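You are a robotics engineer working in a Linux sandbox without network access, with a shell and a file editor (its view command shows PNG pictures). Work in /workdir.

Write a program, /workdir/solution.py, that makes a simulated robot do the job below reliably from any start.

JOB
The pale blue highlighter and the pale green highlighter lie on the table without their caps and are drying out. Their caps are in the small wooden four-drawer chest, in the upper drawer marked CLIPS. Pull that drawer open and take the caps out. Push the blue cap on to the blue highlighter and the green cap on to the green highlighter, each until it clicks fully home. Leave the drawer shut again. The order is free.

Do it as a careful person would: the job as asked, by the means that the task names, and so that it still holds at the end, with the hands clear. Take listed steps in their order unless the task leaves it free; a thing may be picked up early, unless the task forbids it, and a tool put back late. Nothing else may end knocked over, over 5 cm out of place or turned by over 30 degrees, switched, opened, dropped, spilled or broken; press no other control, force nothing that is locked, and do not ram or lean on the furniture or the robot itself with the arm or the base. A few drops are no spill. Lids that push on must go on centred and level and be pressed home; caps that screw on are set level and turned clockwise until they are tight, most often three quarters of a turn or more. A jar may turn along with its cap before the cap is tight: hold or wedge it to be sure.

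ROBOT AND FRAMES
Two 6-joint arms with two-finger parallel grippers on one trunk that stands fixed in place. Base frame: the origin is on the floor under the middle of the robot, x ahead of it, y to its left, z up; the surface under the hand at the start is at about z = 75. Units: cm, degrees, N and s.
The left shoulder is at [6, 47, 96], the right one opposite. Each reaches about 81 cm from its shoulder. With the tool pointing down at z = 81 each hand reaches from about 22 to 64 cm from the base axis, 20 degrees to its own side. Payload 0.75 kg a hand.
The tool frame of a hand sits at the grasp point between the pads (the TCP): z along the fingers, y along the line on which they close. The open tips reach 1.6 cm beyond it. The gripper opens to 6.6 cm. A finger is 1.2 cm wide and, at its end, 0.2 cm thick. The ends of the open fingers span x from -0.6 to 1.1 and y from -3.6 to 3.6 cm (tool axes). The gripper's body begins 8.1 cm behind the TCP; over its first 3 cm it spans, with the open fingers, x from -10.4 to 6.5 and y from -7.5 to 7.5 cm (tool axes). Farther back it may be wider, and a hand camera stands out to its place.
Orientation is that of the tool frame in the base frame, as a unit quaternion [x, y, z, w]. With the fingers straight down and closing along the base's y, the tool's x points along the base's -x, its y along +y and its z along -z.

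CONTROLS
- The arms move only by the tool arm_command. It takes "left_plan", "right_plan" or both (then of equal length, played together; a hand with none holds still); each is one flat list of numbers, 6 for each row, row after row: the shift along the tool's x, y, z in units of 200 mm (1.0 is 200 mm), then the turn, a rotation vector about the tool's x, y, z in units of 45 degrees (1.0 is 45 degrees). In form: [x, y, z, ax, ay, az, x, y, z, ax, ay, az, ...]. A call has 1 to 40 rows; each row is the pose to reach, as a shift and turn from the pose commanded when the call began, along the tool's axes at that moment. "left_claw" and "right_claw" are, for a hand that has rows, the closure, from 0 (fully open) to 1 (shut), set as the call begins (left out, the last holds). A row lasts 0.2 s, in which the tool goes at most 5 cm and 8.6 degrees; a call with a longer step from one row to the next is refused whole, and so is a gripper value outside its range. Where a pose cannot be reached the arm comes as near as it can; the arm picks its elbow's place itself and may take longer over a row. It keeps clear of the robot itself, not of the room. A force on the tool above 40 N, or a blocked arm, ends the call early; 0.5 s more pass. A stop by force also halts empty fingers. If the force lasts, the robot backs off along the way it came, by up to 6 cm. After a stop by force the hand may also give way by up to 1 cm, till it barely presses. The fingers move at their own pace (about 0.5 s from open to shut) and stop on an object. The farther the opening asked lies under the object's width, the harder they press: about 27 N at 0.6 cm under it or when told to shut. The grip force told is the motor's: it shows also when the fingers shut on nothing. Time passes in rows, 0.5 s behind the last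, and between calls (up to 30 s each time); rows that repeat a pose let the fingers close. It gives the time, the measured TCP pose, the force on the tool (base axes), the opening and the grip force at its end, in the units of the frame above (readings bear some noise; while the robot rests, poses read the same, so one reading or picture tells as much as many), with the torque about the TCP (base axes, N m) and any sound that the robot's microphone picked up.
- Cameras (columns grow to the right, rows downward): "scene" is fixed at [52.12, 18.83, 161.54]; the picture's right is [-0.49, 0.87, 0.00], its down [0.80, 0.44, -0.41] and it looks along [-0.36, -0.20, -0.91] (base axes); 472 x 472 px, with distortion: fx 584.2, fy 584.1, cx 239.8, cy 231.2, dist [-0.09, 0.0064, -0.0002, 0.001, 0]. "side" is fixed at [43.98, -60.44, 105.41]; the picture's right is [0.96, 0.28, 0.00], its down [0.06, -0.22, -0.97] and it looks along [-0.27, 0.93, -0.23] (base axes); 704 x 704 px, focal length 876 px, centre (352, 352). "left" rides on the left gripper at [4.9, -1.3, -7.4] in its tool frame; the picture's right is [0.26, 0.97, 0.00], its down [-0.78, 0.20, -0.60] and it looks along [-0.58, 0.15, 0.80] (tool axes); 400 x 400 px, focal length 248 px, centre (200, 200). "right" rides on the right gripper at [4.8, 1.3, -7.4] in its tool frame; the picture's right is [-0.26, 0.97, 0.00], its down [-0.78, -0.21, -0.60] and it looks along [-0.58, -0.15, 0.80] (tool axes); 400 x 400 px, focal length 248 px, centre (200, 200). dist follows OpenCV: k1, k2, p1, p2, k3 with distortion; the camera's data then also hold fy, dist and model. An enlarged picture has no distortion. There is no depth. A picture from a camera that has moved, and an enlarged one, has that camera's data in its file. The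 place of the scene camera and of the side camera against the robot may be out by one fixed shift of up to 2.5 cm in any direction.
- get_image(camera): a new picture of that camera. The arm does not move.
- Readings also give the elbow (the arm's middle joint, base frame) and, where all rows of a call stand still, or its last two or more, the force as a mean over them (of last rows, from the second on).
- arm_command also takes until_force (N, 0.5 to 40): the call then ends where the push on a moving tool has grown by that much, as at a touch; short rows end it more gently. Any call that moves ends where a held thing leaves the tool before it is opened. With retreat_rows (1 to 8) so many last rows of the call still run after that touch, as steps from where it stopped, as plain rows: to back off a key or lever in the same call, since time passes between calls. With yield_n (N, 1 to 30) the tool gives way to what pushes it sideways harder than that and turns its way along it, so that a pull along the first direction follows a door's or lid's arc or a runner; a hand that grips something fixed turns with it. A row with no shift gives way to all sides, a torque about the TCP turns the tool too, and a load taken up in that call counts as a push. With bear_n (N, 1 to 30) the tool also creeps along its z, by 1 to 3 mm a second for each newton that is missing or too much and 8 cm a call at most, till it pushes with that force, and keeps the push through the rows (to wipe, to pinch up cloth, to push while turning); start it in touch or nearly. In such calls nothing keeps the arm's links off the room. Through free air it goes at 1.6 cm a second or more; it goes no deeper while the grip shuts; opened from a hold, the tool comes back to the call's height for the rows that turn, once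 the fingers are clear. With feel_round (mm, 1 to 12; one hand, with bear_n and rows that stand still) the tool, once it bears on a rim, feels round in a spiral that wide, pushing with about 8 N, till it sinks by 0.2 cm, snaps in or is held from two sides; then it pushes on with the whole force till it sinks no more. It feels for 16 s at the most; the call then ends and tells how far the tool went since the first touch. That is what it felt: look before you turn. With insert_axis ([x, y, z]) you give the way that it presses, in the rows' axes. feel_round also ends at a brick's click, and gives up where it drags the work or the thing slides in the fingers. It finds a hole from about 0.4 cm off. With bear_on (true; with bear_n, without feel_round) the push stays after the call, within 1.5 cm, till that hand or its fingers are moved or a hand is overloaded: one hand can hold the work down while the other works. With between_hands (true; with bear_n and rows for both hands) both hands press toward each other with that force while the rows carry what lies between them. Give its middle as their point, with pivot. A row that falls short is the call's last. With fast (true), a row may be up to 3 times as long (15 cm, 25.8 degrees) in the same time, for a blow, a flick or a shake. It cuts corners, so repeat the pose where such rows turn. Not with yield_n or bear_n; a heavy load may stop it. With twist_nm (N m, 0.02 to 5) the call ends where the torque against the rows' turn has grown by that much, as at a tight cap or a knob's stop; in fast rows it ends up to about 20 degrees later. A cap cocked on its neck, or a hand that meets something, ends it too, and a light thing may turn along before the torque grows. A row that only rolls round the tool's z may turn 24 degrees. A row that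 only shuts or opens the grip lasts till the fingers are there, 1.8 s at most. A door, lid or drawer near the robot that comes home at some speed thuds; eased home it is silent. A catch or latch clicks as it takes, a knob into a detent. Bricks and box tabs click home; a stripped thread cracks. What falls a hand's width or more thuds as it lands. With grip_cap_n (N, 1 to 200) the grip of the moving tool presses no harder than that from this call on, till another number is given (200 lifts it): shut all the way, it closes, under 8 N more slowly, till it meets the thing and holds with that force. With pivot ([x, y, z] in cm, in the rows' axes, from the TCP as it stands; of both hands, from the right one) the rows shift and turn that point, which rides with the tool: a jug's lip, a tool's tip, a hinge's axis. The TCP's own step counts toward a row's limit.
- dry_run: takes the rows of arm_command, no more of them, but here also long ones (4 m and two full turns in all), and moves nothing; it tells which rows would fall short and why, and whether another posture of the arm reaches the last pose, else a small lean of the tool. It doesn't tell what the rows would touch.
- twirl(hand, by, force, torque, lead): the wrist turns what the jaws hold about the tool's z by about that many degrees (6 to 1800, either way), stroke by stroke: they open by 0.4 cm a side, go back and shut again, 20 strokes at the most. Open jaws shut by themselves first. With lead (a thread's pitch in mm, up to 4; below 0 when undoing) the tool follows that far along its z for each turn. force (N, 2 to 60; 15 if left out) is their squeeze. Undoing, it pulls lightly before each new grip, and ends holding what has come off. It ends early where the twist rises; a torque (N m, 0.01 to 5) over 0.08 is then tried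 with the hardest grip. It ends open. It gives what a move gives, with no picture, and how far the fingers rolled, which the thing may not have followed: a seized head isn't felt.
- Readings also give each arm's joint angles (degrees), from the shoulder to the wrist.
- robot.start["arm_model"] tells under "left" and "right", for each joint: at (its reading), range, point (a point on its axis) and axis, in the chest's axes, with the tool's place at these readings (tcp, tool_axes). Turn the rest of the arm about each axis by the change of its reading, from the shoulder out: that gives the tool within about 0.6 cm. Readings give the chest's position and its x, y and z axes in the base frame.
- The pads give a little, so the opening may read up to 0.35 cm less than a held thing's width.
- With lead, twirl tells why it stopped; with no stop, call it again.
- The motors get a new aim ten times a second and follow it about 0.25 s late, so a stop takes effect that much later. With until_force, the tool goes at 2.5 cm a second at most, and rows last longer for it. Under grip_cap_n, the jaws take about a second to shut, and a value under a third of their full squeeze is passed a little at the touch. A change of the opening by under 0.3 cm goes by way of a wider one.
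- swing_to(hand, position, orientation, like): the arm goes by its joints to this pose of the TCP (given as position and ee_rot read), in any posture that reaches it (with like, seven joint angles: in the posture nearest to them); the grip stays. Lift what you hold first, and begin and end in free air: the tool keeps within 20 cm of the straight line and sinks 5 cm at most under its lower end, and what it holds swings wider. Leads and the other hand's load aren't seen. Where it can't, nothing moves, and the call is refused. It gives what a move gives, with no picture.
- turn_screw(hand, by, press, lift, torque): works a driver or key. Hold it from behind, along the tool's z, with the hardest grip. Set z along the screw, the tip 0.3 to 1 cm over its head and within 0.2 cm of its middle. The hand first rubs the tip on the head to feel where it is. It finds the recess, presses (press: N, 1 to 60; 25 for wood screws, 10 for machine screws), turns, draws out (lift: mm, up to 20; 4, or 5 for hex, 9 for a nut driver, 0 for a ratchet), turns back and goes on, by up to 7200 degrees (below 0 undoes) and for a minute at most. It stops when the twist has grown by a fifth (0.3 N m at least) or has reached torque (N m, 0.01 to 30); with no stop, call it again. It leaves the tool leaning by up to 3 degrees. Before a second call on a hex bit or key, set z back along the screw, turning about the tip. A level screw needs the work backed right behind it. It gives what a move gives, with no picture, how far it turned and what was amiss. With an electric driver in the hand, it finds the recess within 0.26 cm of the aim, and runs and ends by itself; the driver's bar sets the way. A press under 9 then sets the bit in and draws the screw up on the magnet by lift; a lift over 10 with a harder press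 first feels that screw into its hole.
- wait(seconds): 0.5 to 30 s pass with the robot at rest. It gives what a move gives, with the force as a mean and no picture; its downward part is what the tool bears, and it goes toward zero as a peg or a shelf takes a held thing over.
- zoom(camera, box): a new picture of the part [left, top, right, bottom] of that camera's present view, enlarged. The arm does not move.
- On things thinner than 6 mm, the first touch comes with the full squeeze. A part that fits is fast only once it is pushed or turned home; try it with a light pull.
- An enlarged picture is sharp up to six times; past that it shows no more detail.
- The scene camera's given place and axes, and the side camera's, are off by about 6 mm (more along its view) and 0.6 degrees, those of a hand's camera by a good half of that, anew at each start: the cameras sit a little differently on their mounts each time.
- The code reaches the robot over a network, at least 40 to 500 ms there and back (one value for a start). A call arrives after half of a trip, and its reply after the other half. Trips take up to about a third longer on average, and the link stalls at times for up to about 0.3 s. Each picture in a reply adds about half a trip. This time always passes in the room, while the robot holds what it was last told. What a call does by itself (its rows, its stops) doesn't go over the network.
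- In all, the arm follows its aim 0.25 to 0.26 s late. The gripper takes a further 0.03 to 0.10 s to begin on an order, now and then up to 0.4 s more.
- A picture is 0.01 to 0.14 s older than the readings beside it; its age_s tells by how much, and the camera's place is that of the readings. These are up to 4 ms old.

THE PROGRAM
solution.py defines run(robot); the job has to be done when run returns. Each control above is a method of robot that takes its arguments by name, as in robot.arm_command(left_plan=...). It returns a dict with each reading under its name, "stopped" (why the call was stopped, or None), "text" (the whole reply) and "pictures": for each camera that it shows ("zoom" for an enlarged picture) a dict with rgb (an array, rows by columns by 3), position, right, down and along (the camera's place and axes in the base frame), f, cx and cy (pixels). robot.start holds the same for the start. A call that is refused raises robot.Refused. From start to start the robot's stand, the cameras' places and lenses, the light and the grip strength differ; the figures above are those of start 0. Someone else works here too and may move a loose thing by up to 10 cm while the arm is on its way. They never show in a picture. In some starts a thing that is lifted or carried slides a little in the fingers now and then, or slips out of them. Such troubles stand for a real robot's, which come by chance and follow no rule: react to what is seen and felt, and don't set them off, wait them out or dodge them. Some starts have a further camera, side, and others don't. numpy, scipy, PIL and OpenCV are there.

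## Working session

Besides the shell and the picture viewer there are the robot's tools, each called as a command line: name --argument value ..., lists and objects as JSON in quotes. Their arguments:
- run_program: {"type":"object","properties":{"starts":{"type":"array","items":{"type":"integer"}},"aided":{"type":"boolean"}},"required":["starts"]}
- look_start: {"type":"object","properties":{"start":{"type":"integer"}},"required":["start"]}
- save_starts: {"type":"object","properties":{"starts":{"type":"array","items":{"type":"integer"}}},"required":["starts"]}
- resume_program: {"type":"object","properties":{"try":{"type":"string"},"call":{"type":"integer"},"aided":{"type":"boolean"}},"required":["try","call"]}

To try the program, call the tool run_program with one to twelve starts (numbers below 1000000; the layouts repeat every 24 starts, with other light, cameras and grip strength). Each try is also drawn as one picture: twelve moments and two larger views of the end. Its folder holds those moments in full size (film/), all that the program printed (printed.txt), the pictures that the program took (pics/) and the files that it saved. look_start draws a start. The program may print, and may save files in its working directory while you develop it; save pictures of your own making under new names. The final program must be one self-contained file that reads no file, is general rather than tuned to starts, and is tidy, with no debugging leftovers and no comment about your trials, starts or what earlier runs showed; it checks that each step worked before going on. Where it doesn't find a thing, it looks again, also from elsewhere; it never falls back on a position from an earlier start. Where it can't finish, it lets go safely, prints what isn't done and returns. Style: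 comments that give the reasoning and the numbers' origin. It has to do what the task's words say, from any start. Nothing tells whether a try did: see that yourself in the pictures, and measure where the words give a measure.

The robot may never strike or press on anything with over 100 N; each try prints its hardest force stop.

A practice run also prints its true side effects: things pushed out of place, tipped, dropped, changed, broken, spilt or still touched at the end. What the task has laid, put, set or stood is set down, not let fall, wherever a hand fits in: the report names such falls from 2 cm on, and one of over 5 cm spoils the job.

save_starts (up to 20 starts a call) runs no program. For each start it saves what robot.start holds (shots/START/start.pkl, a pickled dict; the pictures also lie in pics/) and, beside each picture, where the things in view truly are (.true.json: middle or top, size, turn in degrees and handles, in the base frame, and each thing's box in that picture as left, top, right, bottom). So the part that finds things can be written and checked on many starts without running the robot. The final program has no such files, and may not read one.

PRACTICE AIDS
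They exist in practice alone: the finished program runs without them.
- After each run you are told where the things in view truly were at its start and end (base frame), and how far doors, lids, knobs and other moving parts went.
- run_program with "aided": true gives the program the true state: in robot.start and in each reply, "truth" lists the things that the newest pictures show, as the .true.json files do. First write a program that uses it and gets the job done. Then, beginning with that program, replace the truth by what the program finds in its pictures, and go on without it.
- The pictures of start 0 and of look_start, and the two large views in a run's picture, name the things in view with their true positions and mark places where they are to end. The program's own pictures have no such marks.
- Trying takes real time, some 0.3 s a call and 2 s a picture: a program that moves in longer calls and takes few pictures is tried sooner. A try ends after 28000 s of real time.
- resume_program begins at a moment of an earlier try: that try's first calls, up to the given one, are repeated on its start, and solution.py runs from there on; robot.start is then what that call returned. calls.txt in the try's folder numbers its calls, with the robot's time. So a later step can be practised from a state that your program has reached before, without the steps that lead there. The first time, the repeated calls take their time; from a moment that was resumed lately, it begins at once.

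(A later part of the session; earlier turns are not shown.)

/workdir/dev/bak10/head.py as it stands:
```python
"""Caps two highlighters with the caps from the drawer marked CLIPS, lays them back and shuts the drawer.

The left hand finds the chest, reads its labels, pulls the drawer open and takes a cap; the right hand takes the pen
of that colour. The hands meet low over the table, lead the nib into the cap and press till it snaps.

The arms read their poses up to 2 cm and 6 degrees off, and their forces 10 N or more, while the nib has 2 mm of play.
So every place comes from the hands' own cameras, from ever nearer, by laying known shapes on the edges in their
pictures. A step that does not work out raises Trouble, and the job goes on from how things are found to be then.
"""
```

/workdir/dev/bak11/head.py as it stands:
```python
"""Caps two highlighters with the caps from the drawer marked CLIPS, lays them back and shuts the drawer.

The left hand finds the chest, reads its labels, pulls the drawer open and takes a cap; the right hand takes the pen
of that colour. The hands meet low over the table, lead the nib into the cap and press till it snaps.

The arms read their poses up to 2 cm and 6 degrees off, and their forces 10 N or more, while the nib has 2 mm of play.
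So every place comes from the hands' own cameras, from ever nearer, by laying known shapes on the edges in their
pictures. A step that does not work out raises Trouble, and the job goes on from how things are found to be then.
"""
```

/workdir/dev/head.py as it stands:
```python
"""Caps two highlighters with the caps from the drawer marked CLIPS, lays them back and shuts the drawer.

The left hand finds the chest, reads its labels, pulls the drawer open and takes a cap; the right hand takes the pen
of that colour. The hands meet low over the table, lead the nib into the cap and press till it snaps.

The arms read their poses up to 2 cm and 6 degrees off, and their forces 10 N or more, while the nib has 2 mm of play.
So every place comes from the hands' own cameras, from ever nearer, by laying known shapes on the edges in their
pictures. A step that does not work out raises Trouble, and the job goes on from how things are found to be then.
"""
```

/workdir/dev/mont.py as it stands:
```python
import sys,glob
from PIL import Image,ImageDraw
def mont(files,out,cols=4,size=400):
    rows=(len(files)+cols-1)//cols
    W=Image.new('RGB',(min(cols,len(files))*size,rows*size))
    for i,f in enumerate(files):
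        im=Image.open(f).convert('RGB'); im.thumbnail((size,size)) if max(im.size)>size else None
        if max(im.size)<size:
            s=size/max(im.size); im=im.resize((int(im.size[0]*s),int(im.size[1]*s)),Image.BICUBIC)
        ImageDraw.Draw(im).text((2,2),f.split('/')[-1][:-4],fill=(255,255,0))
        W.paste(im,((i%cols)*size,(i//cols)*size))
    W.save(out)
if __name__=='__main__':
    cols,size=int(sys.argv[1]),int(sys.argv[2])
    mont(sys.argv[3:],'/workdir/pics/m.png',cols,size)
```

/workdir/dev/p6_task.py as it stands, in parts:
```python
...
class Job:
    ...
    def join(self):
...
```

```bash
cd /workdir && Q=runs/045_start1013/pics; python3 dev/mont.py 3 450 $Q/229_zoom.png $Q/233_zoom.png $Q/256_zoom.png; grep -h "\] greet" runs/0{37,38,39,42,50}*_start*/dbg.txt | sed 's/  */ /g; s/\[ /[/g' | python3 -c "
import sys,re,numpy as np
R=[]
for l in sys.stdin:
    g=re.findall(r'\[([^\]]*)\]',l)
    d=np.array(g[1].split(),float); R.append([np.linalg.norm(d[:3]),np.linalg.norm(d[3:]),float(g[2]),float(g[3])])
R=np.array(R); print(len(R)); print(np.percentile(R,[0,2,5,25,50,75,95,98,100],axis=0).round(2))
print(R[np.argsort(R[:,2])[:12]].round(2))
"
```

```text
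114
[[3.0000e-01 9.9000e-01 5.3000e-01 2.3000e+02]
 [4.2000e-01 1.6900e+00 5.5000e-01 2.4126e+02]
 [5.0000e-01 2.0400e+00 5.8000e-01 2.6210e+02]
 [8.7000e-01 4.0100e+00 7.2000e-01 3.4025e+02]
 [1.2100e+00 6.2100e+00 7.6000e-01 3.8300e+02]
 [1.8900e+00 8.1200e+00 8.1000e-01 4.1175e+02]
 [5.3400e+00 1.4370e+01 8.6000e-01 4.6640e+02]
 [6.1400e+00 1.8840e+01 8.8000e-01 4.8148e+02]
 [6.5400e+00 2.3500e+01 8.9000e-01 5.4900e+02]]
[[  5.68   9.16   0.53 305.  ]
 [  6.41  21.93   0.53 267.  ]
 [  5.29  18.85   0.55 310.  ]
 [  5.25  12.37   0.56 294.  ]
 [  5.76  18.81   0.57 253.  ]
 [  1.09   8.68   0.58 390.  ]
 [  0.76   5.31   0.58 482.  ]
 [  4.96   4.52   0.59 326.  ]
 [  1.46  23.5    0.6  339.  ]
 [  6.54  12.69   0.6  241.  ]
 [  2.15   3.2    0.61 408.  ]
 [  0.55   6.87   0.62 382.  ]]
```

View /workdir/pics/m.png

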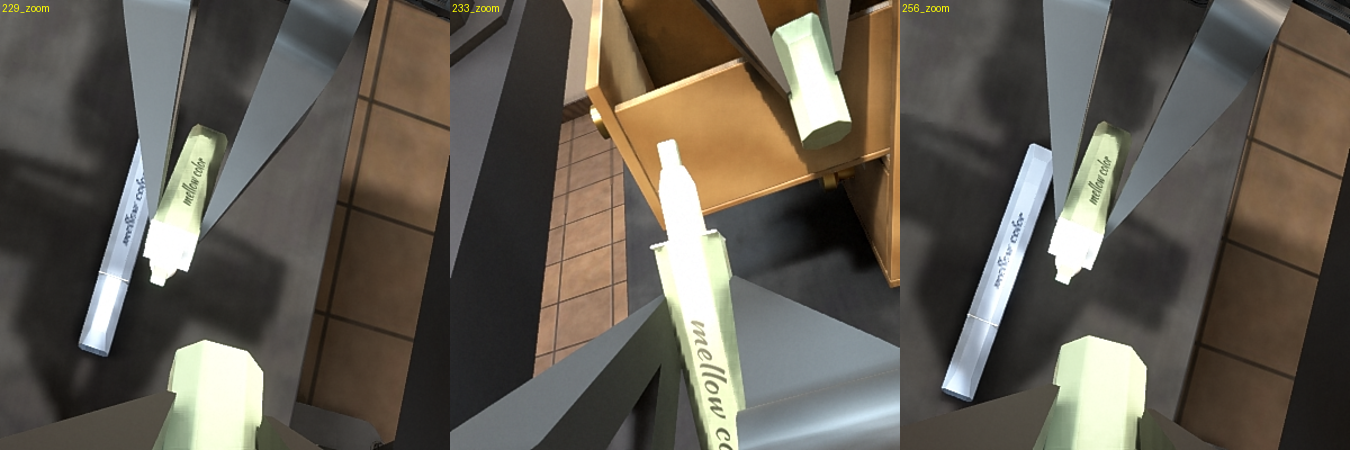

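```bash
cd /workdir && python3 - <<'EOF'
import glob,re,numpy as np
for f in sorted(sum([glob.glob(f'runs/{r}_start*/dbg.txt') for r in ('037','038','039','042','043','044','050')],[])):
    L=[' '.join(l.split()) for l in open(f)]
    for i,l in enumerate(L):
        if '] greet' in l:
            g=re.findall(r'\[([^\]]*)\]',l); d=np.array(g[1].split(),float)
            if np.linalg.norm(d[:3])>2.6 or float(g[2])<0.63:
                nxt=[m for m in L[i+1:i+30] if 'TROUBLE' in m or 'SOUND' in m or 'shut' in m][:1]
                j=[m for m in L[i+1:i+4] if '] joint' in m][:1]
                s=re.findall(r'\[([^\]]*)\]',j[0]) if j else ['']*5
                print(f[5:-8],g[0].split()[0],d.round(1),g[2],g[3],'|',s[2],'|',s[4][:18] if len(s)>4 else '','|',nxt[0][:50] if nxt else '')
EOF
```

```text
037_start205 109 [-2.4  0.6 -1.5 -1.8 -0.8  6.5] 0.75 380 | 0.86 0.81 0.58 0.82 |  0.47 0.22 -0.13 - | [156 t=206] SOUND heard snap
037_start205 236 [-2.8  0.6 -1.3 -2.2 -0.8  7.4] 0.81 390 | 0.93 0.92 0.8 0.91 |  0.55 0.42 0.29 -0 | [265 t=362] SOUND heard snap
037_start207 221 [ 1.3 -1.2 -2.8  0.6  8.  -2.3] 0.72 360 | 0.81 0.57 0.74 0.84 |  0.15 0.71 2.07 -2 | [254 t=378] SOUND heard snap
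038_start214 115 [ 0.5  0.4  0.9  4.2 -0.3 -7.6] 0.58 390 |  |  | [119 t=210] TROUBLE lost [0.86 0. 0.74 0.7 ]
038_start214 128 [ 0.4  0.  -0.4  1.5 -0.5 -6.7] 0.62 382 | 0.84 0.87 0.71 0.69 | -0.71 -0.03 0.14 - | [181 t=317] SOUND heard snap
038_start214 521 [ 0.2  4.6 -2.9  8.6  3.9 14.1] 0.63 271 |  |  | [525 t=969] TROUBLE lost [0.82 0.62 0.39 0.71]
038_start214 534 [ 0.2  4.5 -2.7 16.1  7.4  6.5] 0.55 310 |  |  | [538 t=1029] TROUBLE lost [0.83 0.71 0.37 0.75]
038_start214 547 [ 1.   4.  -4.7 14.1  3.5  9.2] 0.63 245 |  |  | [551 t=1089] TROUBLE lost [0.84 0.44 0.34 0.8 ]
038_start214 560 [ 0.2  4.4 -2.8 10.7  5.2  3.4] 0.56 294 |  |  | [564 t=1151] TROUBLE lost [0.79 0.63 0.36 0.77]
038_start214 573 [  0.9   4.6  -4.4  12.3 -17.9  -3. ] 0.53 267 | 0.83 0.59 0.57 0.9  | -0.25 2.02 0.8 8.3 | [606 t=1292] TROUBLE the cap does not click home [
038_start214 616 [ 0.5  3.9 -4.1  9.1  0.8  0.3] 0.53 305 | 0.79 0.73 0.43 0.8  |  1.67 1.51 0.36 -0 | [624 t=1361] TROUBLE lost [0.77 0.7 0.37 0.82]
038_start214 633 [ 0.   4.9  0.5  2.4 -3.7 -1.2] 0.59 326 | 0.85 0.54 0.4 0.84 |  1.5 0.94 0.79 12. | [646 t=1456] TROUBLE a pose is out of the left arm
038_start214 654 [ 1.   4.2 -3.9 15.6  4.7  9.4] 0.57 253 |  |  | [658 t=1494] TROUBLE lost [0.81 0.52 0.38 0.79]
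038_start214 667 [ 1.1  3.9 -5.2  7.5 -9.1  4.8] 0.6 241 |  |  | [671 t=1557] TROUBLE lost [0.86 0.5 0.32 0.85]
038_start218 174 [-2.8  0.3 -3.9 -1.9 -2.1  7.4] 0.76 242 | 0.84 0.7 0.42 0.88 | -0.13 0.27 1.83 -0 | [192 t=288] TROUBLE (practice drop) press_home
038_start218 234 [-2.8  0.9 -2.3 -1.7 -3.4  7.2] 0.8 288 | 0.86 0.78 0.69 0.74 | -0.15 -0.28 0.63 - | [263 t=414] SOUND heard snap
038_start218 354 [-2.7  0.8 -2.7 -0.7 -4.2  6.7] 0.82 336 | 0.83 0.95 0.48 0.79 | -0.19 -0.35 0.66 - | [383 t=594] SOUND heard snap
039_start222 873 [ 0.5 -0.2  0.5  8.4  3.8 -0.1] 0.62 288 |  |  | [875 t=1730] TROUBLE it is no longer where it was 
039_start222 882 [ -0.   -1.3  -0.6   1.7  17.4 -15.7] 0.6 339 |  |  | [884 t=1751] TROUBLE it is no longer where it was 
042_start222 213 [ 0.2 -0.7 -0.1  4.6  2.6 -0.2] 0.58 482 | 0.8 0.72 0.73 0.77 |  0.23 0.87 0.58 -1 | [264 t=505] SOUND heard snap
042_start229 93 [-2.7  1.1 -0.9 -1.9 -0.4  7.7] 0.87 317 | 0.93 0.93 0.75 0.8  |  0.57 0.07 -0.03 - | [138 t=223] SOUND heard snap
042_start229 215 [-2.7  0.7 -1.  -1.8 -1.   7.4] 0.87 388 | 0.95 0.91 0.82 0.81 |  0.54 0.29 -0. -1. | [244 t=420] SOUND heard snap
042_start231 103 [ 1.4 -0.5 -1.5  1.8  1.9  1.8] 0.61 408 | 0.83 0.66 0.68 0.8  |  0.26 0.45 1. -0.5 | [148 t=339] SOUND heard snap
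044_start222 152 [ 0.4 -0.3  0.4 -0.7  2.8  0.9] 0.62 464 | 0.73 0.8 0.54 0.63 |  0.21 0.16 0.38 -0 | [160 t=402] TROUBLE slid? [0.77 0.86 0.54 0.6 ]
050_start1021 117 [-2.9  0.6 -2.  -2.   0.   7.2] 0.76 381 | 0.86 0.68 0.87 0.91 |  0.74 0.58 0.79 -0 | [158 t=223] SOUND heard snap
050_start1021 231 [-2.8  0.8 -1.7 -5.8 -0.   7.5] 0.8 387 | 0.82 0.75 0.85 0.81 |  0.66 0.23 0.33 1. | [260 t=385] SOUND heard snap
050_start1023 202 [ 1.4 -1.2 -2.3  0.8  8.2 -2.2] 0.71 377 | 0.82 0.67 0.74 0.8  |  0.13 0.69 2.04 -0 | [235 t=334] SOUND heard snap
```

```bash
cd /workdir && ls runs/038_start214/dbg | grep greet | tr '\n' ' '; python3 dev/mont.py 4 400 $(ls runs/038_start214/dbg/*greet* | sed -n '1p;3p;4p;7p'); grep -n "class Seen" -B2 -A26 dev/p4_find.py; grep -ln "greet" dev/t*.py
```

```text
066_greet.jpg 071_greet.jpg 248_greet.jpg 253_greet.jpg 258_greet.jpg 263_greet.jpg 268_greet.jpg 281_greet.jpg 288_greet.jpg 297_greet.jpg 302_greet.jpg 131-
132-
133:class Seen(Thing):
134-    """A thing as one picture shows it."""
135-
136-    def __init__(self, sight, guess, spread, slack):
137-        picture, shape = sight.picture, sight.solids
138-        middle = pose(middle_of(shape))
139-        self.fit = Fit([sight], lambda x: [nudged(guess @ middle, x) @ inverse(middle)], spread,
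140-                       narrowing(picture, carry(guess, middle[:3, 3]), slack))
141-        super().__init__(shape, self.fit.frames[0])
142-        self.share, self.seen = self.fit.share[0], self.fit.seen[0]
143-        rim = picture.project(carry(self.frame, outline(picture, shape, self.frame)[0]))
144-        self.whole = self.seen > 0.88 * len(rim) and picture.inside(rim, 5).all()  # else its ends cannot be told apart
145-        body = picture.rgb[picture.mask([carry(self.frame, shape[0])], -1) & ~sight.blocked]
146-        body = body[body.max(-1) < 250]  # overexposed parts have lost their hue
147-        self.tint = np.log(body[:, 2].sum() / body[:, 1].sum()) if len(body) > 8 else np.nan  # blue over green
148-
149-
150-def middle_of(shape):
151-    return (np.vstack(shape).min(0) + np.vstack(shape).max(0)) / 2
152-
153-
154-def upright(frame):
155-    return abs(frame[2, 2]) > 0.7
156-
157-
158-def end_for_end(shape):
159-    return pose(middle_of(shape), turn(X * 180)) @ pose(-middle_of(shape))
dev/t13.py
dev/t23.py
dev/t32.py
dev/t33.py
dev/t98.py
```

View /workdir/pics/m.png

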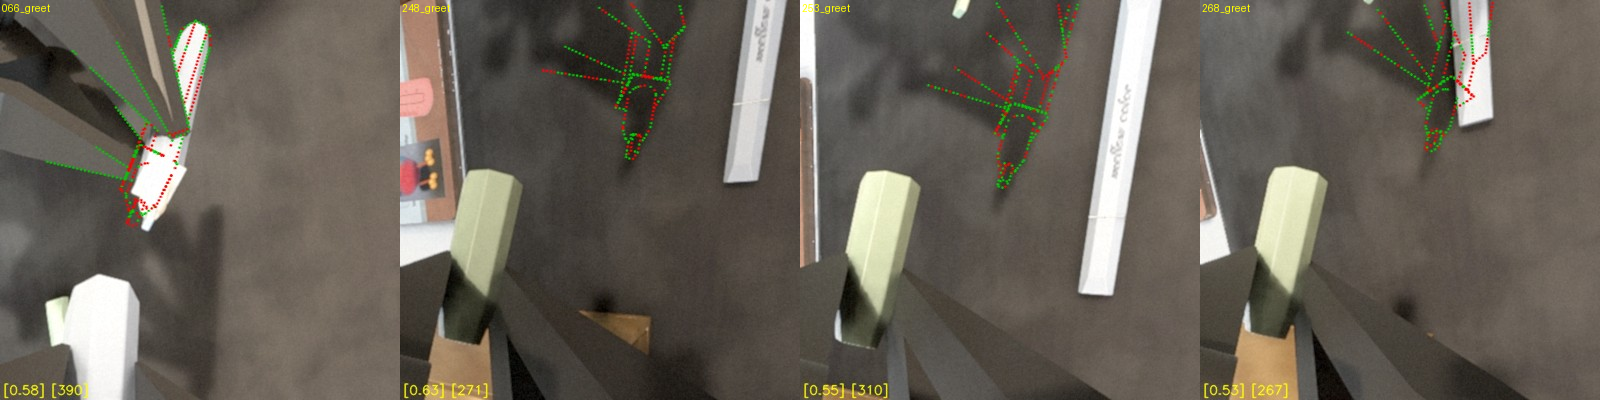

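```bash
cd /workdir; ls dev | head -100; wc -l dev/head.py dev/p[0-6]_*.py; diff -q solution.py dev/cand_045.py; cat dev/fin.sh
```

```text
bak
bak10
bak11
bak2
bak3
bak4
bak5
bak6
bak7
bak8
bak9
cand_045.py
crop.py
d.sh
drawers.pkl
e1.py
e10.py
e2.py
e3.py
e4.py
e5.py
e6.py
e7.py
e8.py
e9.py
ed.py
fin.sh
final_036.py
g1.py
g2.py
g3.py
g4.py
g5.py
geo.py
head.py
hooks.py
inj.py
kin.py
laid.py
lib0.py
lint.py
mk.sh
mont.py
off.py
old_p6_a.py
old_p6_b.py
old_p6_c.py
p0_geom.py
p1_fit.py
p2_shapes.py
p3_arm.py
p4_find.py
p5_plan.py
p6_task.py
rp.py
s.sh
shapefit.py
stub_lay.py
t1.py
t10.py
t100.py
t101.py
t102.py
t11.py
t12.py
t13.py
t14.py
t15.py
t16.py
t17.py
t18.py
t19.py
t2.py
t20.py
t21.py
t22.py
t23.py
t24.py
t25.py
t26.py
t27.py
t28.py
t29.py
t3.py
t30.py
t31.py
t32.py
t33.py
t34.py
t35.py
t36.py
t37.py
t38.py
t39.py
t4.py
t40.py
t41.py
t42.py
t43.py
t44.py
    10 dev/head.py
    77 dev/p0_geom.py
   290 dev/p1_fit.py
    61 dev/p2_shapes.py
   254 dev/p3_arm.py
   246 dev/p4_find.py
   114 dev/p5_plan.py
   983 dev/p6_task.py
  2035 total
#!/bin/bash
# the final, self-contained build
cd /workdir/dev; cat head.py p0_geom.py p1_fit.py p2_shapes.py p3_arm.py p4_find.py p5_plan.py p6_task.py | grep -v "dbg(\|show(" | python3 -c "
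import re,sys
s=sys.stdin.read()
s=re.sub(r'\n+(# -{64} )',r'\n\n\n\1',s)
sys.stdout.write(s)" > ${1:-../solution.py}; python3 -m py_compile ${1:-../solution.py} && wc -l ${1:-../solution.py}
```

```bash
cd /workdir; cat dev/p6_task.py
```

```text
# ---------------------------------------------------------------- the job

COLOURS = ("blue", "green")
OPEN = TRAVEL - 0.7  # with the drawer out by less, the chest leaves no room for a finger behind the caps
END_GRIP = tips_at(Z * 2.3, turn(X * 180) @ turn(-Y * 20))  # on a cap, a centimetre short of the other hand's fingers
END_OPENING = WIDE + 1.9  # nearly a centimetre of play on each side
SHARED = np.array([33, -6, TABLE])  # both arms reach here, and the right one with some choice of grips


class Job:
    """The left hand works the drawer and holds the caps; the right hand holds the pens."""

    # Places on the table to look at, from the chest's foot. The first view takes in all the bare table beside the
    # chest; the others show what the fingers hid, what lies beyond, and the strip before the chest.
    VIEWS = (-0.5, -23), (-8, -17), (-8, -30), (6, -26), (-3, -40), (-3, -54), (-9, -6), (-9, 6), (-9, 18)

    def __init__(self, robot):
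        self.robot, self.team = robot, []
        self.team += [Arm(robot, side, self.team) for side in ("left", "right")]
        self.left, self.right = self.team
        self.chest, self.column, self.out = None, -COLUMN, 0.0
        self.views = []  # poses of the left hand, newest first, each with where the chest was read from there
        self.divide = {"left": -0.07, "right": -0.07}  # the tint between green and blue, for each hand's camera
        self.held = {}  # for each hand that holds something: its shape, and its frame in the tool frame
        self.ready = set()  # the hands whose last grip was one for the joining
        self.origins = {}  # for each hand: how what it holds lay before
        self.bridge = pose()  # turns the right arm's readings into the left's while the hands are together
        self.twist = np.eye(3)  # how the cap is to be turned against the pen: not at all, or half round
        self.colour = None  # the one being worked on
        self.firsts = {}  # for each colour: the pen as it was first found
        self.homes = {}  # for each colour: where the pen is to lie in the end
        self.strays = {}  # for each colour whose cap has been disturbed: where on the table it was last, or None
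        self.pens = {}  # for each colour whose pen is on the table: how it was last seen
        self.others = []  # what else was on the table at the last look
        self.failed = []  # poses of the grips that have come to nothing since the last one that held
        self.capped = set()
        self.setbacks, self.chance = 0, np.random.default_rng(1)

    # ------------------------------------------------------------ getting about

    def other(self, arm):
        return self.team[arm is self.left]

    def obstacles(self):
        return [STAND] + (furniture(self.chest, self.column, self.out) if self.chest is not None else [])

    @property
    def drawer(self):
        return self.chest @ pose((-self.out, self.column, 0))

    def on_table(self, x, y, height=0):
        return carry(self.chest, (x, y, 0)) * (1, 1, 0) + Z * (TABLE + height)

    def holding(self, arm):
        """The frame of what the hand holds, as that arm reads it."""
        return arm.tool @ self.held[arm][1]

    def bringing(self, arm, place):
        """The hand's pose at which what it holds is at that place."""
        return place @ inverse(self.held[arm][1])

    def whim(self):
        """A little chance for the choice among near equals, so that what has failed is not just done over again."""
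        return min(self.setbacks, 3) * self.chance.random()

    def check_hands(self):
        lost = [arm for arm in self.held if arm.opening < 0.7]  # the thin way, less what the pads give, is 0.85
        for arm in lost:
            if self.held.pop(arm)[0] is CAP:
                x, y, _ = carry(inverse(self.drawer), arm.tool[:3, 3])
                self.strays[self.colour] = None if x > -1 and abs(y) < 7 else arm.tool[:3, 3] * (1, 1, 0) + Z * TABLE
        if lost:
            raise Trouble(f"it slipped out of the {lost[0].side} hand")

    def travel(self, arm, goal, opening=None):
        """Goes to the goal, over the top if the straight way passes anything more closely than its ends do."""
        points = hand_points(max(arm.opening, opening or 0))
        if arm in self.held:
            points = np.vstack([points, carry(self.held[arm][1], np.vstack(self.held[arm][0]))])
        if self.chest is not None and room([goal], points, hand_boxes(self.other(arm).tool)) < 0:
            self.park(self.other(arm), goal)
        obstacles = self.obstacles() + [table(TABLE)] + hand_boxes(self.other(arm).tool)
        needed = min(3.0, room([arm.tool, goal], points, obstacles) - 0.3)
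        ways = []
        for height in min(arm.tool[2, 3], goal[2, 3]) + np.array([0, 4, 8, 12, 16, 20]):
            raised = [moved(end, Z * (height - end[2, 3])) if end[2, 3] < height else end for end in (arm.tool, goal)]
            stops = [arm.tool, *raised, goal]
            legs = arm.legs(stops[1:])
            if legs:
                free = room(sum(legs, []), points, obstacles)
                # Turning far, the hand's body swings wide; so the way across must then be well clear.
                far = np.linalg.norm(difference(goal, arm.tool)[3:]) > 40
                swing = room(legs[1], points, self.obstacles()) if far else np.inf
                ways.append((min(free - needed, swing - 3), free, stops))
                if ways[-1][0] > 0:
                    break
        _, free, stops = max(ways, key=lambda way: way[0], default=(0, -np.inf, None))
        dbg("   travel", arm.side, round(needed, 1), [round(way[1], 1) for way in ways])
        if free < min(needed, 0):
            arm.move(arm.tool @ pose(-Z * 5))  # there may be one from farther back
            raise Trouble(f"there is no free way for the {arm.side} arm")
        for stop in [stop for before, stop in zip(stops, stops[1:]) if stop is not before]:
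            stopped = arm.move(stop, 2.5, opening, True)["stopped"]
            self.check_hands()
            if stopped:
                raise Trouble(f"the {arm.side} arm was stopped on its way")
            opening = None

    def park(self, arm, work=None):
        """Takes the arm off the part of the table where the pens lie, if it is there. The left one also makes way
        for the right hand's work at a pose before the chest."""
        def sides(tool):
            return carry(inverse(self.chest) @ tool, np.vstack([BODY, WRIST]))[:, 1]

        edge = -18 if work is None else np.clip(sides(work).max() + 6, -18, 2)
        if sides(arm.tool).min() < edge if arm is self.left else sides(arm.tool).max() > -37:
            x, y, z = (-8, edge + 15, 24) if arm is self.left else (-4, -50, 18)
            self.travel(arm, pose(self.on_table(x, y, z), hand_axes(-90, 0)))

    def calibrate(self, arm, places):
        """Learns the camera's place on the hand. The dark fingers need something lighter behind them for that."""
        views = []
        for place in places:
            self.travel(arm, place, 3.0)
            arm.grip(3.0)
            views.append((arm.look(), arm.opening))
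            arm.grip(arm.FULL)
            views.append((arm.look(), arm.opening))
            if arm.learn_mount(views):
                return
        raise Trouble(f"the {arm.side} camera does not show its fingers clearly")

    # ------------------------------------------------------------ the drawer

    def see_chest(self, play=0.02):
        """Updates the chest's place from a new picture, and tells whether it was near where it was expected."""
        picture, tool = self.left.look(), self.left.tool
        # The arm's error changes with its posture, so the best guess is the newest one from about this pose.
        _, chest = min(self.views, default=(None, self.chest),
                       key=lambda view: np.linalg.norm(difference(view[0], tool) / (1, 1, 1, 5, 5, 5)) // 3)
        fit = best_of(chest_fits(picture, chest, self.column, self.out, play), 0.9)
        dbg("chest", difference(fit.frames[-1], pose()), round(fit.out, 2), round(fit.overall, 2))
        if fit.overall > 0.7:
            self.chest, self.out = fit.frames[-1], fit.out
            self.views.insert(0, (tool, self.chest))
        return fit.overall > 0.7

    def lose_chest(self):
        self.left.move(self.left.tool @ pose(-Z * 4))
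        self.views = []
        raise Trouble("the chest is not where it was")

    def spot(self, place):
        """Looks for the chest from that place, and tells whether it shows."""
        self.travel(self.left, place, self.left.FULL)
        chest = spot_chest(self.left.look())
        if chest is not None:
            self.chest, self.views = chest, []
        return chest is not None

    def look_from_above(self, play, lean, distance=22):
        """Brings the left camera over the open drawer, and tells whether the chest shows from there."""
        axes = turn(Z * heading(self.chest[:3, 0])) @ turn(-Y * lean) @ hand_axes(-90, 0)
        self.travel(self.left, vantage(self.left, carry(self.drawer, (6, 0, 11)), distance, axes), self.left.FULL)
        return self.see_chest(play)

    def find_chest(self):
        # An open drawer spoils the pattern of the front; but then the chest is known, and cannot have gone far.
        if self.out > 1 and any(self.look_from_above(2.0, *view) for view in ((10, 26), (25, 28), (0, 30))):
            return
        # These views cover the table ahead of the left arm; the second look is from where all the front shows.
        for x, y, yaw in ((24, 16, 0), (24, 2, -10), (24, 32, 15), (34, 16, 0), (26, 6, -35)):
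            if (self.spot(pose((x, y, 105), hand_axes(yaw, 28)))
                    and self.spot(pose(self.on_table(-12.6, -1, 27), hand_axes(heading(self.chest[:3, 0]), 32)))
                    and self.see_chest(2.0 if self.out > 1 else 0.02)):
                if self.out > 1:  # its label was read before it was opened
                    return
                labels = [self.chest @ pose((0, column, LABEL_Z)) for column in (-COLUMN, COLUMN)]
                likeness = [word_likeness(self.left.look(carry(at, LABEL * 1.4)), at, "CLIPS") for at in labels]
                dbg("CLIPS", np.array(likeness))
                if max(likeness) > max(min(likeness) + 0.1, 0.55):
                    self.column = (-COLUMN, COLUMN)[np.argmax(likeness)]
                    return
            self.views = []
        raise Trouble("no chest with an upper drawer marked CLIPS was found")

    def slide_drawer(self, goal):
        """Takes the knob, slides the drawer till it is out by so much, and lets go."""
        left = self.left

        def at_knob(back):  # leaning, so that the fingers, which widen toward the hand, stay off the drawer's front
            return self.drawer @ tips_at((-1.25, 0, KNOB_Z - 0.6), hand_axes(0, 30)) @ pose(-Z * back)

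        self.put_back(left)
        if not self.views:
            self.find_chest()
        if self.right.tool[1, 3] > self.on_table(0, -20)[1]:
            self.park(self.right)
        self.travel(left, at_knob(9), 4.5)
        for back, play in ((5, 0.5), (2, 0.1), (0, 0.02)):
            if not self.see_chest(play):
                self.lose_chest()
            left.move(at_knob(back), 1.0)
        if self.see_chest() and np.linalg.norm((at_knob(0) - left.tool)[:3, 3]) > 0.2:
            left.move(at_knob(0))
        left.grip(0)
        if not 0.8 < left.opening < 1.8:  # the knob's head is 1.5 across, and the pads give
            left.grip(4.5)
            left.move(at_knob(9))
            raise Trouble("the fingers missed the knob")
        way, begin = -unit(self.chest[:3, 0] * (1, 1, 0)), left.tool
        near, beyond = (goal, goal) if goal else (1.0, -0.4)  # it is eased home; the soft arm gives way by 0.4 cm
        if goal or self.out > near:
            left.move(moved(begin, way * (near - self.out)), 0.6)  # 3 cm a second leaves the caps standing
        left.push(way * (beyond - self.out - (left.tool - begin)[:3, 3] @ way), 0.2 if goal else 0.08)
        self.out = float(np.clip(self.out + (left.tool - begin)[:3, 3] @ way, 0, TRAVEL))
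        dbg("slid", difference(left.tool, begin), left.opening)
        if not goal:
            left.push(way * 0.3)  # or the opening fingers would scrape along the front
        left.grip(4.5)
        left.move(left.tool @ pose(-Z * 7))
        if not self.see_chest(play=1.0) or abs(self.out - goal) > (1.0 if goal else 0.3):
            raise Trouble("the drawer has not gone all the way")

    def open_drawer(self):
        if not self.views:
            self.find_chest()
        if self.out < OPEN:
            self.slide_drawer(TRAVEL)

    # ------------------------------------------------------------ finding pens and caps

    def sort(self, arm, things):
        """Names things of one kind by their colours. Two side by side set the divide, whatever the camera's cast."""
        things = [thing for thing in things if np.isfinite(thing.tint)]
        things = sorted(things, key=lambda thing: -thing.seen * thing.share ** 4)[:2]
        tints = [thing.tint for thing in things if thing.share > 0.7]
        if len(tints) == 2 and np.ptp(tints) > 0.08:
            self.divide[arm.side] = np.mean(tints)
        return {COLOURS[int(thing.tint < self.divide[arm.side])]: thing for thing in reversed(things)}

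    def look_in_drawer(self, lean):
        left = self.left
        for _ in range(2):  # a hand may have pushed it in a little
            self.open_drawer()
            if not self.look_from_above(0.6, lean):
                self.lose_chest()
            if self.out > OPEN:
                break
        caps = in_drawer(left.look(carry(self.drawer, TRAY)), self.drawer)
        for cap in caps: show(cap.fit, "cap"); dbg("cap", carry(inverse(self.drawer), cap.middle), cap.frame[:3, 2], round(cap.share, 2), round(cap.tint, 2))
        return left, caps

    def looker(self, place):
        return self.left if carry(inverse(self.chest), place)[1] > -14 else self.right

    def overlook(self, arm, place):
        """A pose from which the camera looks down on the place as steeply as the arm's reach allows; or None."""
        poses = (vantage(arm, place, 33, hand_axes(-90, lean)) for lean in (-25, -10, 5))
        return next(filter(arm.reaches, poses), None)

    def survey(self, arm, place):
        """Finds what lies on the table round that place."""
        overlook, self.others = self.overlook(arm, place), []
        if overlook is None:
            return
        self.park(self.other(arm))
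        self.travel(arm, overlook, None if arm in self.held else arm.FULL)
        load = [carry(self.holding(arm), solid) for solid in self.held[arm][0]] if arm in self.held else []
        self.others = on_table(arm.look().without(load))
        for pen in self.others: show(pen.fit, "pen"); dbg("table", arm.side, len(pen.shape), pen.shape is CAP, pen.middle, pen.frame[:3, 2], round(pen.share, 2), pen.seen, round(pen.tint, 2))
< truncated lines 274-697 >
... @ arm.tool, solid) for part in fingers(arm.opening) for solid in part]

    def greet(self):
        """Finds what the right hand holds in the left camera, and so the bridge: what turns the right arm's readings
        into the left's. It is seen nearly end on, so the fingers round it help to tell how far off it is."""
        left, right = self.team
        shape, frame = self.held[right][0], self.holding(right)
        picture = left.look(carry(frame, box((-4, 4), (-4, 4), (-6, NOSE + 2))))
        if left in self.held:
            picture = picture.without([carry(self.holding(left), CAP[0])])
        hand = inverse(self.held[right][1])
        ends, roots = ([carry(hand, solid) for solid in part] for part in fingers(right.opening))
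        sight = CloseSight(picture, shape + ends)
        shifts, axes = grid((4, 4, 3), (0.2, 0.2, 1.5)), toward(picture, frame[:3, 3])

        def fits():
            for shift in rivals(shifts, sight.scores(frame, shifts @ axes.T, 0.2), 3):
                place = moved(frame, axes @ shift)
                view = toward(picture, place[:3, 3])
                place = moved(place, view[:, 2] * ((frame - place)[:3, 3] @ view[:, 2]))
                # Each arm's readings may be turned by 6 degrees from the truth.
                for rough in sight.sweep(leant(place, (12, 12, 8), 4), view, (0.45, 0.45, 4), (0.11, 0.11, 1))[:4]:
                    guess = sight.sweep(leant(rough, (2, 2, 2), 2), view, (0.16, 0.16, 1), (0.08, 0.08, 0.5))[0]
                    near = CloseSight(picture.without([carry(guess, root) for root in roots]), shape + ends)
                    yield fit_near(near, guess, [0.5, 0.5, 0.5, 3, 3, 3])

        fit = best_of(fits(), 0.72)
        show(fit, "greet"); dbg("greet", difference(fit.frames[0], frame), fit.share, fit.seen)
        if fit.share[0] < 0.5:
            raise Trouble("the left camera does not find what the right hand holds")
        self.bridge = fit.frames[0] @ inverse(frame)

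    def take_cap(self, gap):
        """The left hand takes a cap, as if it stood, that the right hand holds or that hangs on its pen at that gap."""
        cap = Thing(CAP, self.bridge @ self.holding(self.right) @ pose(Z * gap, self.twist))
        grip, way = moved(END_GRIP, Z * 0.15 * self.whim()), cap.frame[:3, 2]
        cap = self.home_in(self.left, cap, self.fingers_of(self.right, self.bridge), grip, END_OPENING, way, 1.5)
        self.take_hold(self.left, cap, END_OPENING, way)
        self.ready.add(self.left)
        return way

    def hand_over(self):
        """Passes a cap that lay on its side from the right hand to the left."""
        left, right = self.team
        self.meet()
        axis = self.take_cap(0)
        self.origins[left] = pose(self.origins[right][:3, 3])
        del self.held[right]
        right.grip(3.0)
        left.move(moved(left.tool, axis * 6), 1.0)
        self.check_hands()

    # ------------------------------------------------------------ putting the cap on

    def see_joint(self, slack, again=True):
        """Fits pen and cap in both cameras at once; returns the cap's frame in the pen's."""
        left, right = self.team
        left.rest()
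        self.check_hands()
        pen, cap, bridge = self.holding(right), self.holding(left), self.bridge
        sights = []
        for arm, pen_here, cap_here, across in ((right, pen, inverse(bridge) @ cap, inverse(bridge)),
                                                (left, bridge @ pen, cap, bridge)):
            picture = arm.look(np.vstack([carry(pen_here, box((-1.5, 1.5), (-1.5, 1.5), (-4,))),
                                          carry(cap_here, box((-1, 1), (-1, 1), (CAP_LENGTH + 0.5,)))]))
            picture = picture.without(self.fingers_of(self.other(arm), across))
            sights += [CloseSight(picture.without([carry(cap_here, CAP[0])]), PEN),
                       CloseSight(picture.without([carry(pen_here, solid) for solid in PEN[2:]]), CAP)]
        nib = pen @ pose(Z * NOSE)

        def sweep(rough, lean, reach, step):
            """Bridges near the rough one, best first, turned about the nib and shifted."""
            shifts = grid([reach] * 3, [step] * 3)
            tried = [rough @ guess @ inverse(nib) for guess in leant(nib, [lean] * 3, lean or 1)]
            scores = np.array([sights[1].scores(inverse(one) @ cap, -shifts @ one[:3, :3], step)
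                               + sights[2].scores(one @ pen, shifts, step) for one in tried])
            return [pose(shifts[scores[k].argmax()]) @ tried[k] for k in np.argsort(-scores.max(1))]

        def fitted(start):
            def place(x):
                new_pen, new_cap = nudged(pen, x[:6]), nudged(cap, x[6:12])
                new_bridge = start @ nudged(pen, x[12:]) @ inverse(pen)
                return [new_pen, inverse(new_bridge) @ new_cap, new_bridge @ new_pen, new_cap]

            # Each sits nearly fast in its fingers; what is uncertain is how the hands stand to each other.
            spread = [0.1, 0.05, 0.1, 1, 1, 1] * 2 + [0.3] * 3 + [min(4 * slack ** 1.5, 3)] * 3
            return Fit(sights, place, spread, (7, 5, 4, 3, 3))

        def fits():
            yield fitted(sweep(bridge, 0, slack, max(slack / 14, 0.04))[0])
            for rough in sweep(bridge, 6, slack, 0.17)[:6]:  # seen end on, the pen has told little of how it leans
                yield fitted(sweep(rough, 2.5, 0.25, 0.08)[0])

        fit = best_of(fits(), 0.8)
        if fit.share[[0, 3]].min() < 0.62 and again:  # one of them has slid in its fingers
            show(fit, "joint"); dbg("TROUBLE slid?", fit.share)
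            for arm in self.team:
                self.see_held(arm)
            return self.see_joint(max(slack, 1.0), False)
        if fit.share.min() < 0.4:
            show(fit, "joint"); dbg("TROUBLE lost", fit.share)
            raise Trouble("the cameras have lost sight of pen or cap")
        pen, _, pen_from_left, cap = fit.frames
        self.bridge = pen_from_left @ inverse(pen)
        self.held = {right: (PEN, inverse(right.tool) @ pen), left: (CAP, inverse(left.tool) @ cap)}
        joint = inverse(pen_from_left) @ cap
        show(fit, "joint"); dbg("joint", difference(joint, pose(axes=self.twist)), fit.share, fit.seen, "s", difference(self.bridge @ pen, bridge @ pen), true_joint())
        return joint

    def cap_at(self, gap, shift=(0, 0, 0)):
        """The left hand's pose for the cap to be in line with the pen, that far from its shoulder."""
        pen = self.bridge @ self.holding(self.right)
        return self.bringing(self.left, moved(pen @ pose(Z * gap, self.twist), shift))

    def insert(self):
        """Brings the nib into the cap's mouth. The hole leaves it 0.3 cm of play the thin way and 0.2 the wide way."""
        # The right camera sees the cap only from near by; while the bridge is rough, it is safer under the nib.
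        axis = (self.bridge @ self.holding(self.right))[:3, 2]
        self.left.move(self.cap_at(3.9, 1.3 * unit(axis * axis[2] - Z)), 1.0)
        self.see_joint(1.7)
        gap, slack = 3.3, 0.7
        for _ in range(16):
            leads = self.left.leads.copy()
            for step in (NOSE + 0.1, NOSE - 0.2, gap) if gap < NOSE else (gap,):
                self.left.move(self.cap_at(step), 0.4)
                self.check_hands()
            x, y, z = self.see_joint(slack)[:3, 3]
            if z < NOSE - 0.4 and abs(x) < 0.4 and abs(y) < 0.4:
                return
            slack = 0.5
            if gap < NOSE:  # the nib has met the rim; the lag that this caused is no friction to be learnt
                gap, self.left.leads = NOSE + 0.7, leads
            else:
                gap = NOSE - 0.7 if z < NOSE + 0.7 and abs(x) < 0.17 and abs(y) < 0.13 else NOSE + 0.4
        raise Trouble("the nib does not go into the cap")

    def press_home(self):
        """Both arms lean toward each other, so that the joint stays where it is, harder and harder till it snaps."""
        left, right = self.team
        left.heard = ""
        for gap in (0.7, 0.1):
            left.move(self.cap_at(gap), 0.3)
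            self.see_joint(0.5)
        cap, pen, aims = self.holding(left), self.holding(right), (left.aim, right.aim)
        strains = left.strain(-cap[:3, 2], cap[:3, 3]), right.strain(pen[:3, 2], pen[:3, 3])

        def bear(start, end):
            plans = [[moved(aim, *np.split(strain * force, 2)) for force in np.linspace(start, end, 7)[1:]]
                     for aim, strain in zip(aims, strains)]
            stopped = left.play(plans[0], None, plans[1])["stopped"]
            left.rest()
            self.check_hands()
            if stopped:
                raise Trouble("the push was stopped")

        force = 0
        while not self.clicked():
            if force == 30:  # the robot itself stops at 40 N, and its reading of force is 10 N out
                bear(force, 0)
                raise Trouble("the cap does not click home")
            force += 6
            bear(force - 6, force)
        dbg("force", force)
        bear(force, force + 3)
        self.see_joint(0.3)
        bear(force + 3, force / 2)  # the cap comes off at a light pull, so some push stays till the fingers are open

    def clicked(self):
        heard = self.left.heard
        return max(heard.rfind("snap"), heard.rfind("click")) > heard.rfind("pop")

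    def join(self):
        left, right = self.team
        self.meet()
        axis, cap, pen = (self.bridge @ self.holding(right))[:3, 2], self.held[left][1], self.held[right][1]
        try:
            self.insert()
            self.press_home()
        except Trouble:
            engaged = carry(inverse(self.bridge @ right.tool @ pen), carry(left.tool @ cap, Z * 0))[2] < NOSE
            left.move(moved(left.tool, axis * 7), 1.0, None if left in self.held else END_OPENING)
            if engaged and right in self.held and left not in self.held:
                self.take_cap(0.8)
                left.move(moved(left.tool, axis * 7), 1.0)
            raise
        del self.held[left]
        left.grip(3.0)
        left.move(left.tool @ pose(-Z * 7))
        if not self.clicked():
            raise Trouble("the cap has come off again")
        self.held[right] = CAPPED, self.held[right][1]
        self.capped.add(self.colour)

    # ------------------------------------------------------------ the whole job

    def prepare(self):
        """Calibrates each camera high over the table on its own side, from other places too if need be."""
        for arm, z, views in ((self.right, 101, ((38, -20, 12), (42, -28, 30), (34, -12, 45))),
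                              (self.left, 105, ((24, 16, 28), (30, 24, 40), (26, 6, 15)))):
            self.calibrate(arm, [pose((x, y, z), hand_axes(0, lean)) for x, y, lean in views])

    def lay_back(self):
        """Lays the capped pen at its place, and makes sure that it lies there with its cap on."""
        right, home = self.right, self.homes[self.colour]
        for last in False, True:
            place = laid_like(self.origins[right], home)
            laid = right in self.held and right.reaches(self.bringing(right, place))
            if laid:
                if self.out > 1 and room([self.bringing(right, place)], hand_points(WIDE), self.obstacles()) < 2:
                    self.slide_drawer(0)
                self.put_down(right, place)
            self.put_back(right)  # to be taken anew, if this grip does not get there
            try:
                pen, others = self.find(CAPPED)
            except Trouble:
                self.capped.remove(self.colour)
                self.strays[self.colour] = home[:3, 3]
                raise
            if pen.frame[:3, 2] @ home[:3, 2] < 0:  # capped, it looks the same both ways; a fall does not swing it far
                pen = Thing(CAPPED, pen.frame @ end_for_end(CAPPED), pen.tint)
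            dbg("laid", pen.middle - carry(home, middle_of(CAPPED)), angle(pen.frame[:3, 2], home[:3, 2]))
            there = np.linalg.norm((pen.frame - home)[:2, 3]) < 2 and angle(pen.frame[:3, 2], home[:3, 2]) < 15
            if laid or there or last:
                return
            grip = next((grip for grip in self.good_grips(right, pen, others, False)
                         if right.reaches(laid_like(pen.frame, home) @ grip[0], 0.2)), None)
            if not grip:
                return
            self.pick(right, pen, others, *grip)

    def do_pen(self):
        left, right = self.team
        self.check_hands()
        if self.setbacks % 4 == 3:  # the grips themselves may be at fault
            self.ready.clear()
        while self.colour not in self.capped:
            for arm in set(self.held) - self.ready:
                self.put_back(arm)
            if right in self.held and self.held[right][0] is CAP:
                self.hand_over()
            elif right not in self.held and (left in self.held or self.colour not in self.strays):
                self.fetch(PEN)  # first, as a rule: it can wait low over the table, where a fall does no harm
            elif left not in self.held:
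                self.fetch(CAP)
            else:
                self.join()
        self.lay_back()

    def free_hands(self):
        for arm in self.team:
            self.put_back(arm)

    def shut_drawer(self):
        if self.out > 0.3 or not self.views:
            self.slide_drawer(0)

    def persist(self, tries, step):
        """Whether the step worked out within so many tries. Each try begins from how things are then."""
        for self.setbacks in range(tries):
            try:
                if self.setbacks:
                    for arm in self.team:
                        arm.relax()
                step()
                return True
            except (Trouble, ValueError) as trouble:  # the second from a fit that has nothing in view to work on
                dbg("TROUBLE", trouble, [t["centre"] + [t["yaw"], t["tilt"]] for t in truth("highlighter") + truth("highlighter cap")])
                print(f"Setback: {trouble}.")
        return False

    def do(self):
        """Does the job, and returns what is left undone."""
        if self.persist(3, self.prepare) and self.persist(4, self.open_drawer):
            for self.colour in COLOURS:
                if not self.persist(11, self.do_pen) and not self.persist(3, self.free_hands):
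                    break
        undone = [f"the {colour} highlighter is not capped" for colour in COLOURS if colour not in self.capped]
        if self.held:
            undone.append("no place was found to set down what is held")
        if self.out > 0.3 and not self.persist(4, self.shut_drawer):
            undone.append("the drawer is not shut")
        return undone


def run(robot):
    undone = Job(robot).do()
    print("Not done: " + "; ".join(undone) + "." if undone else "Both caps are on and the drawer is shut.")
```

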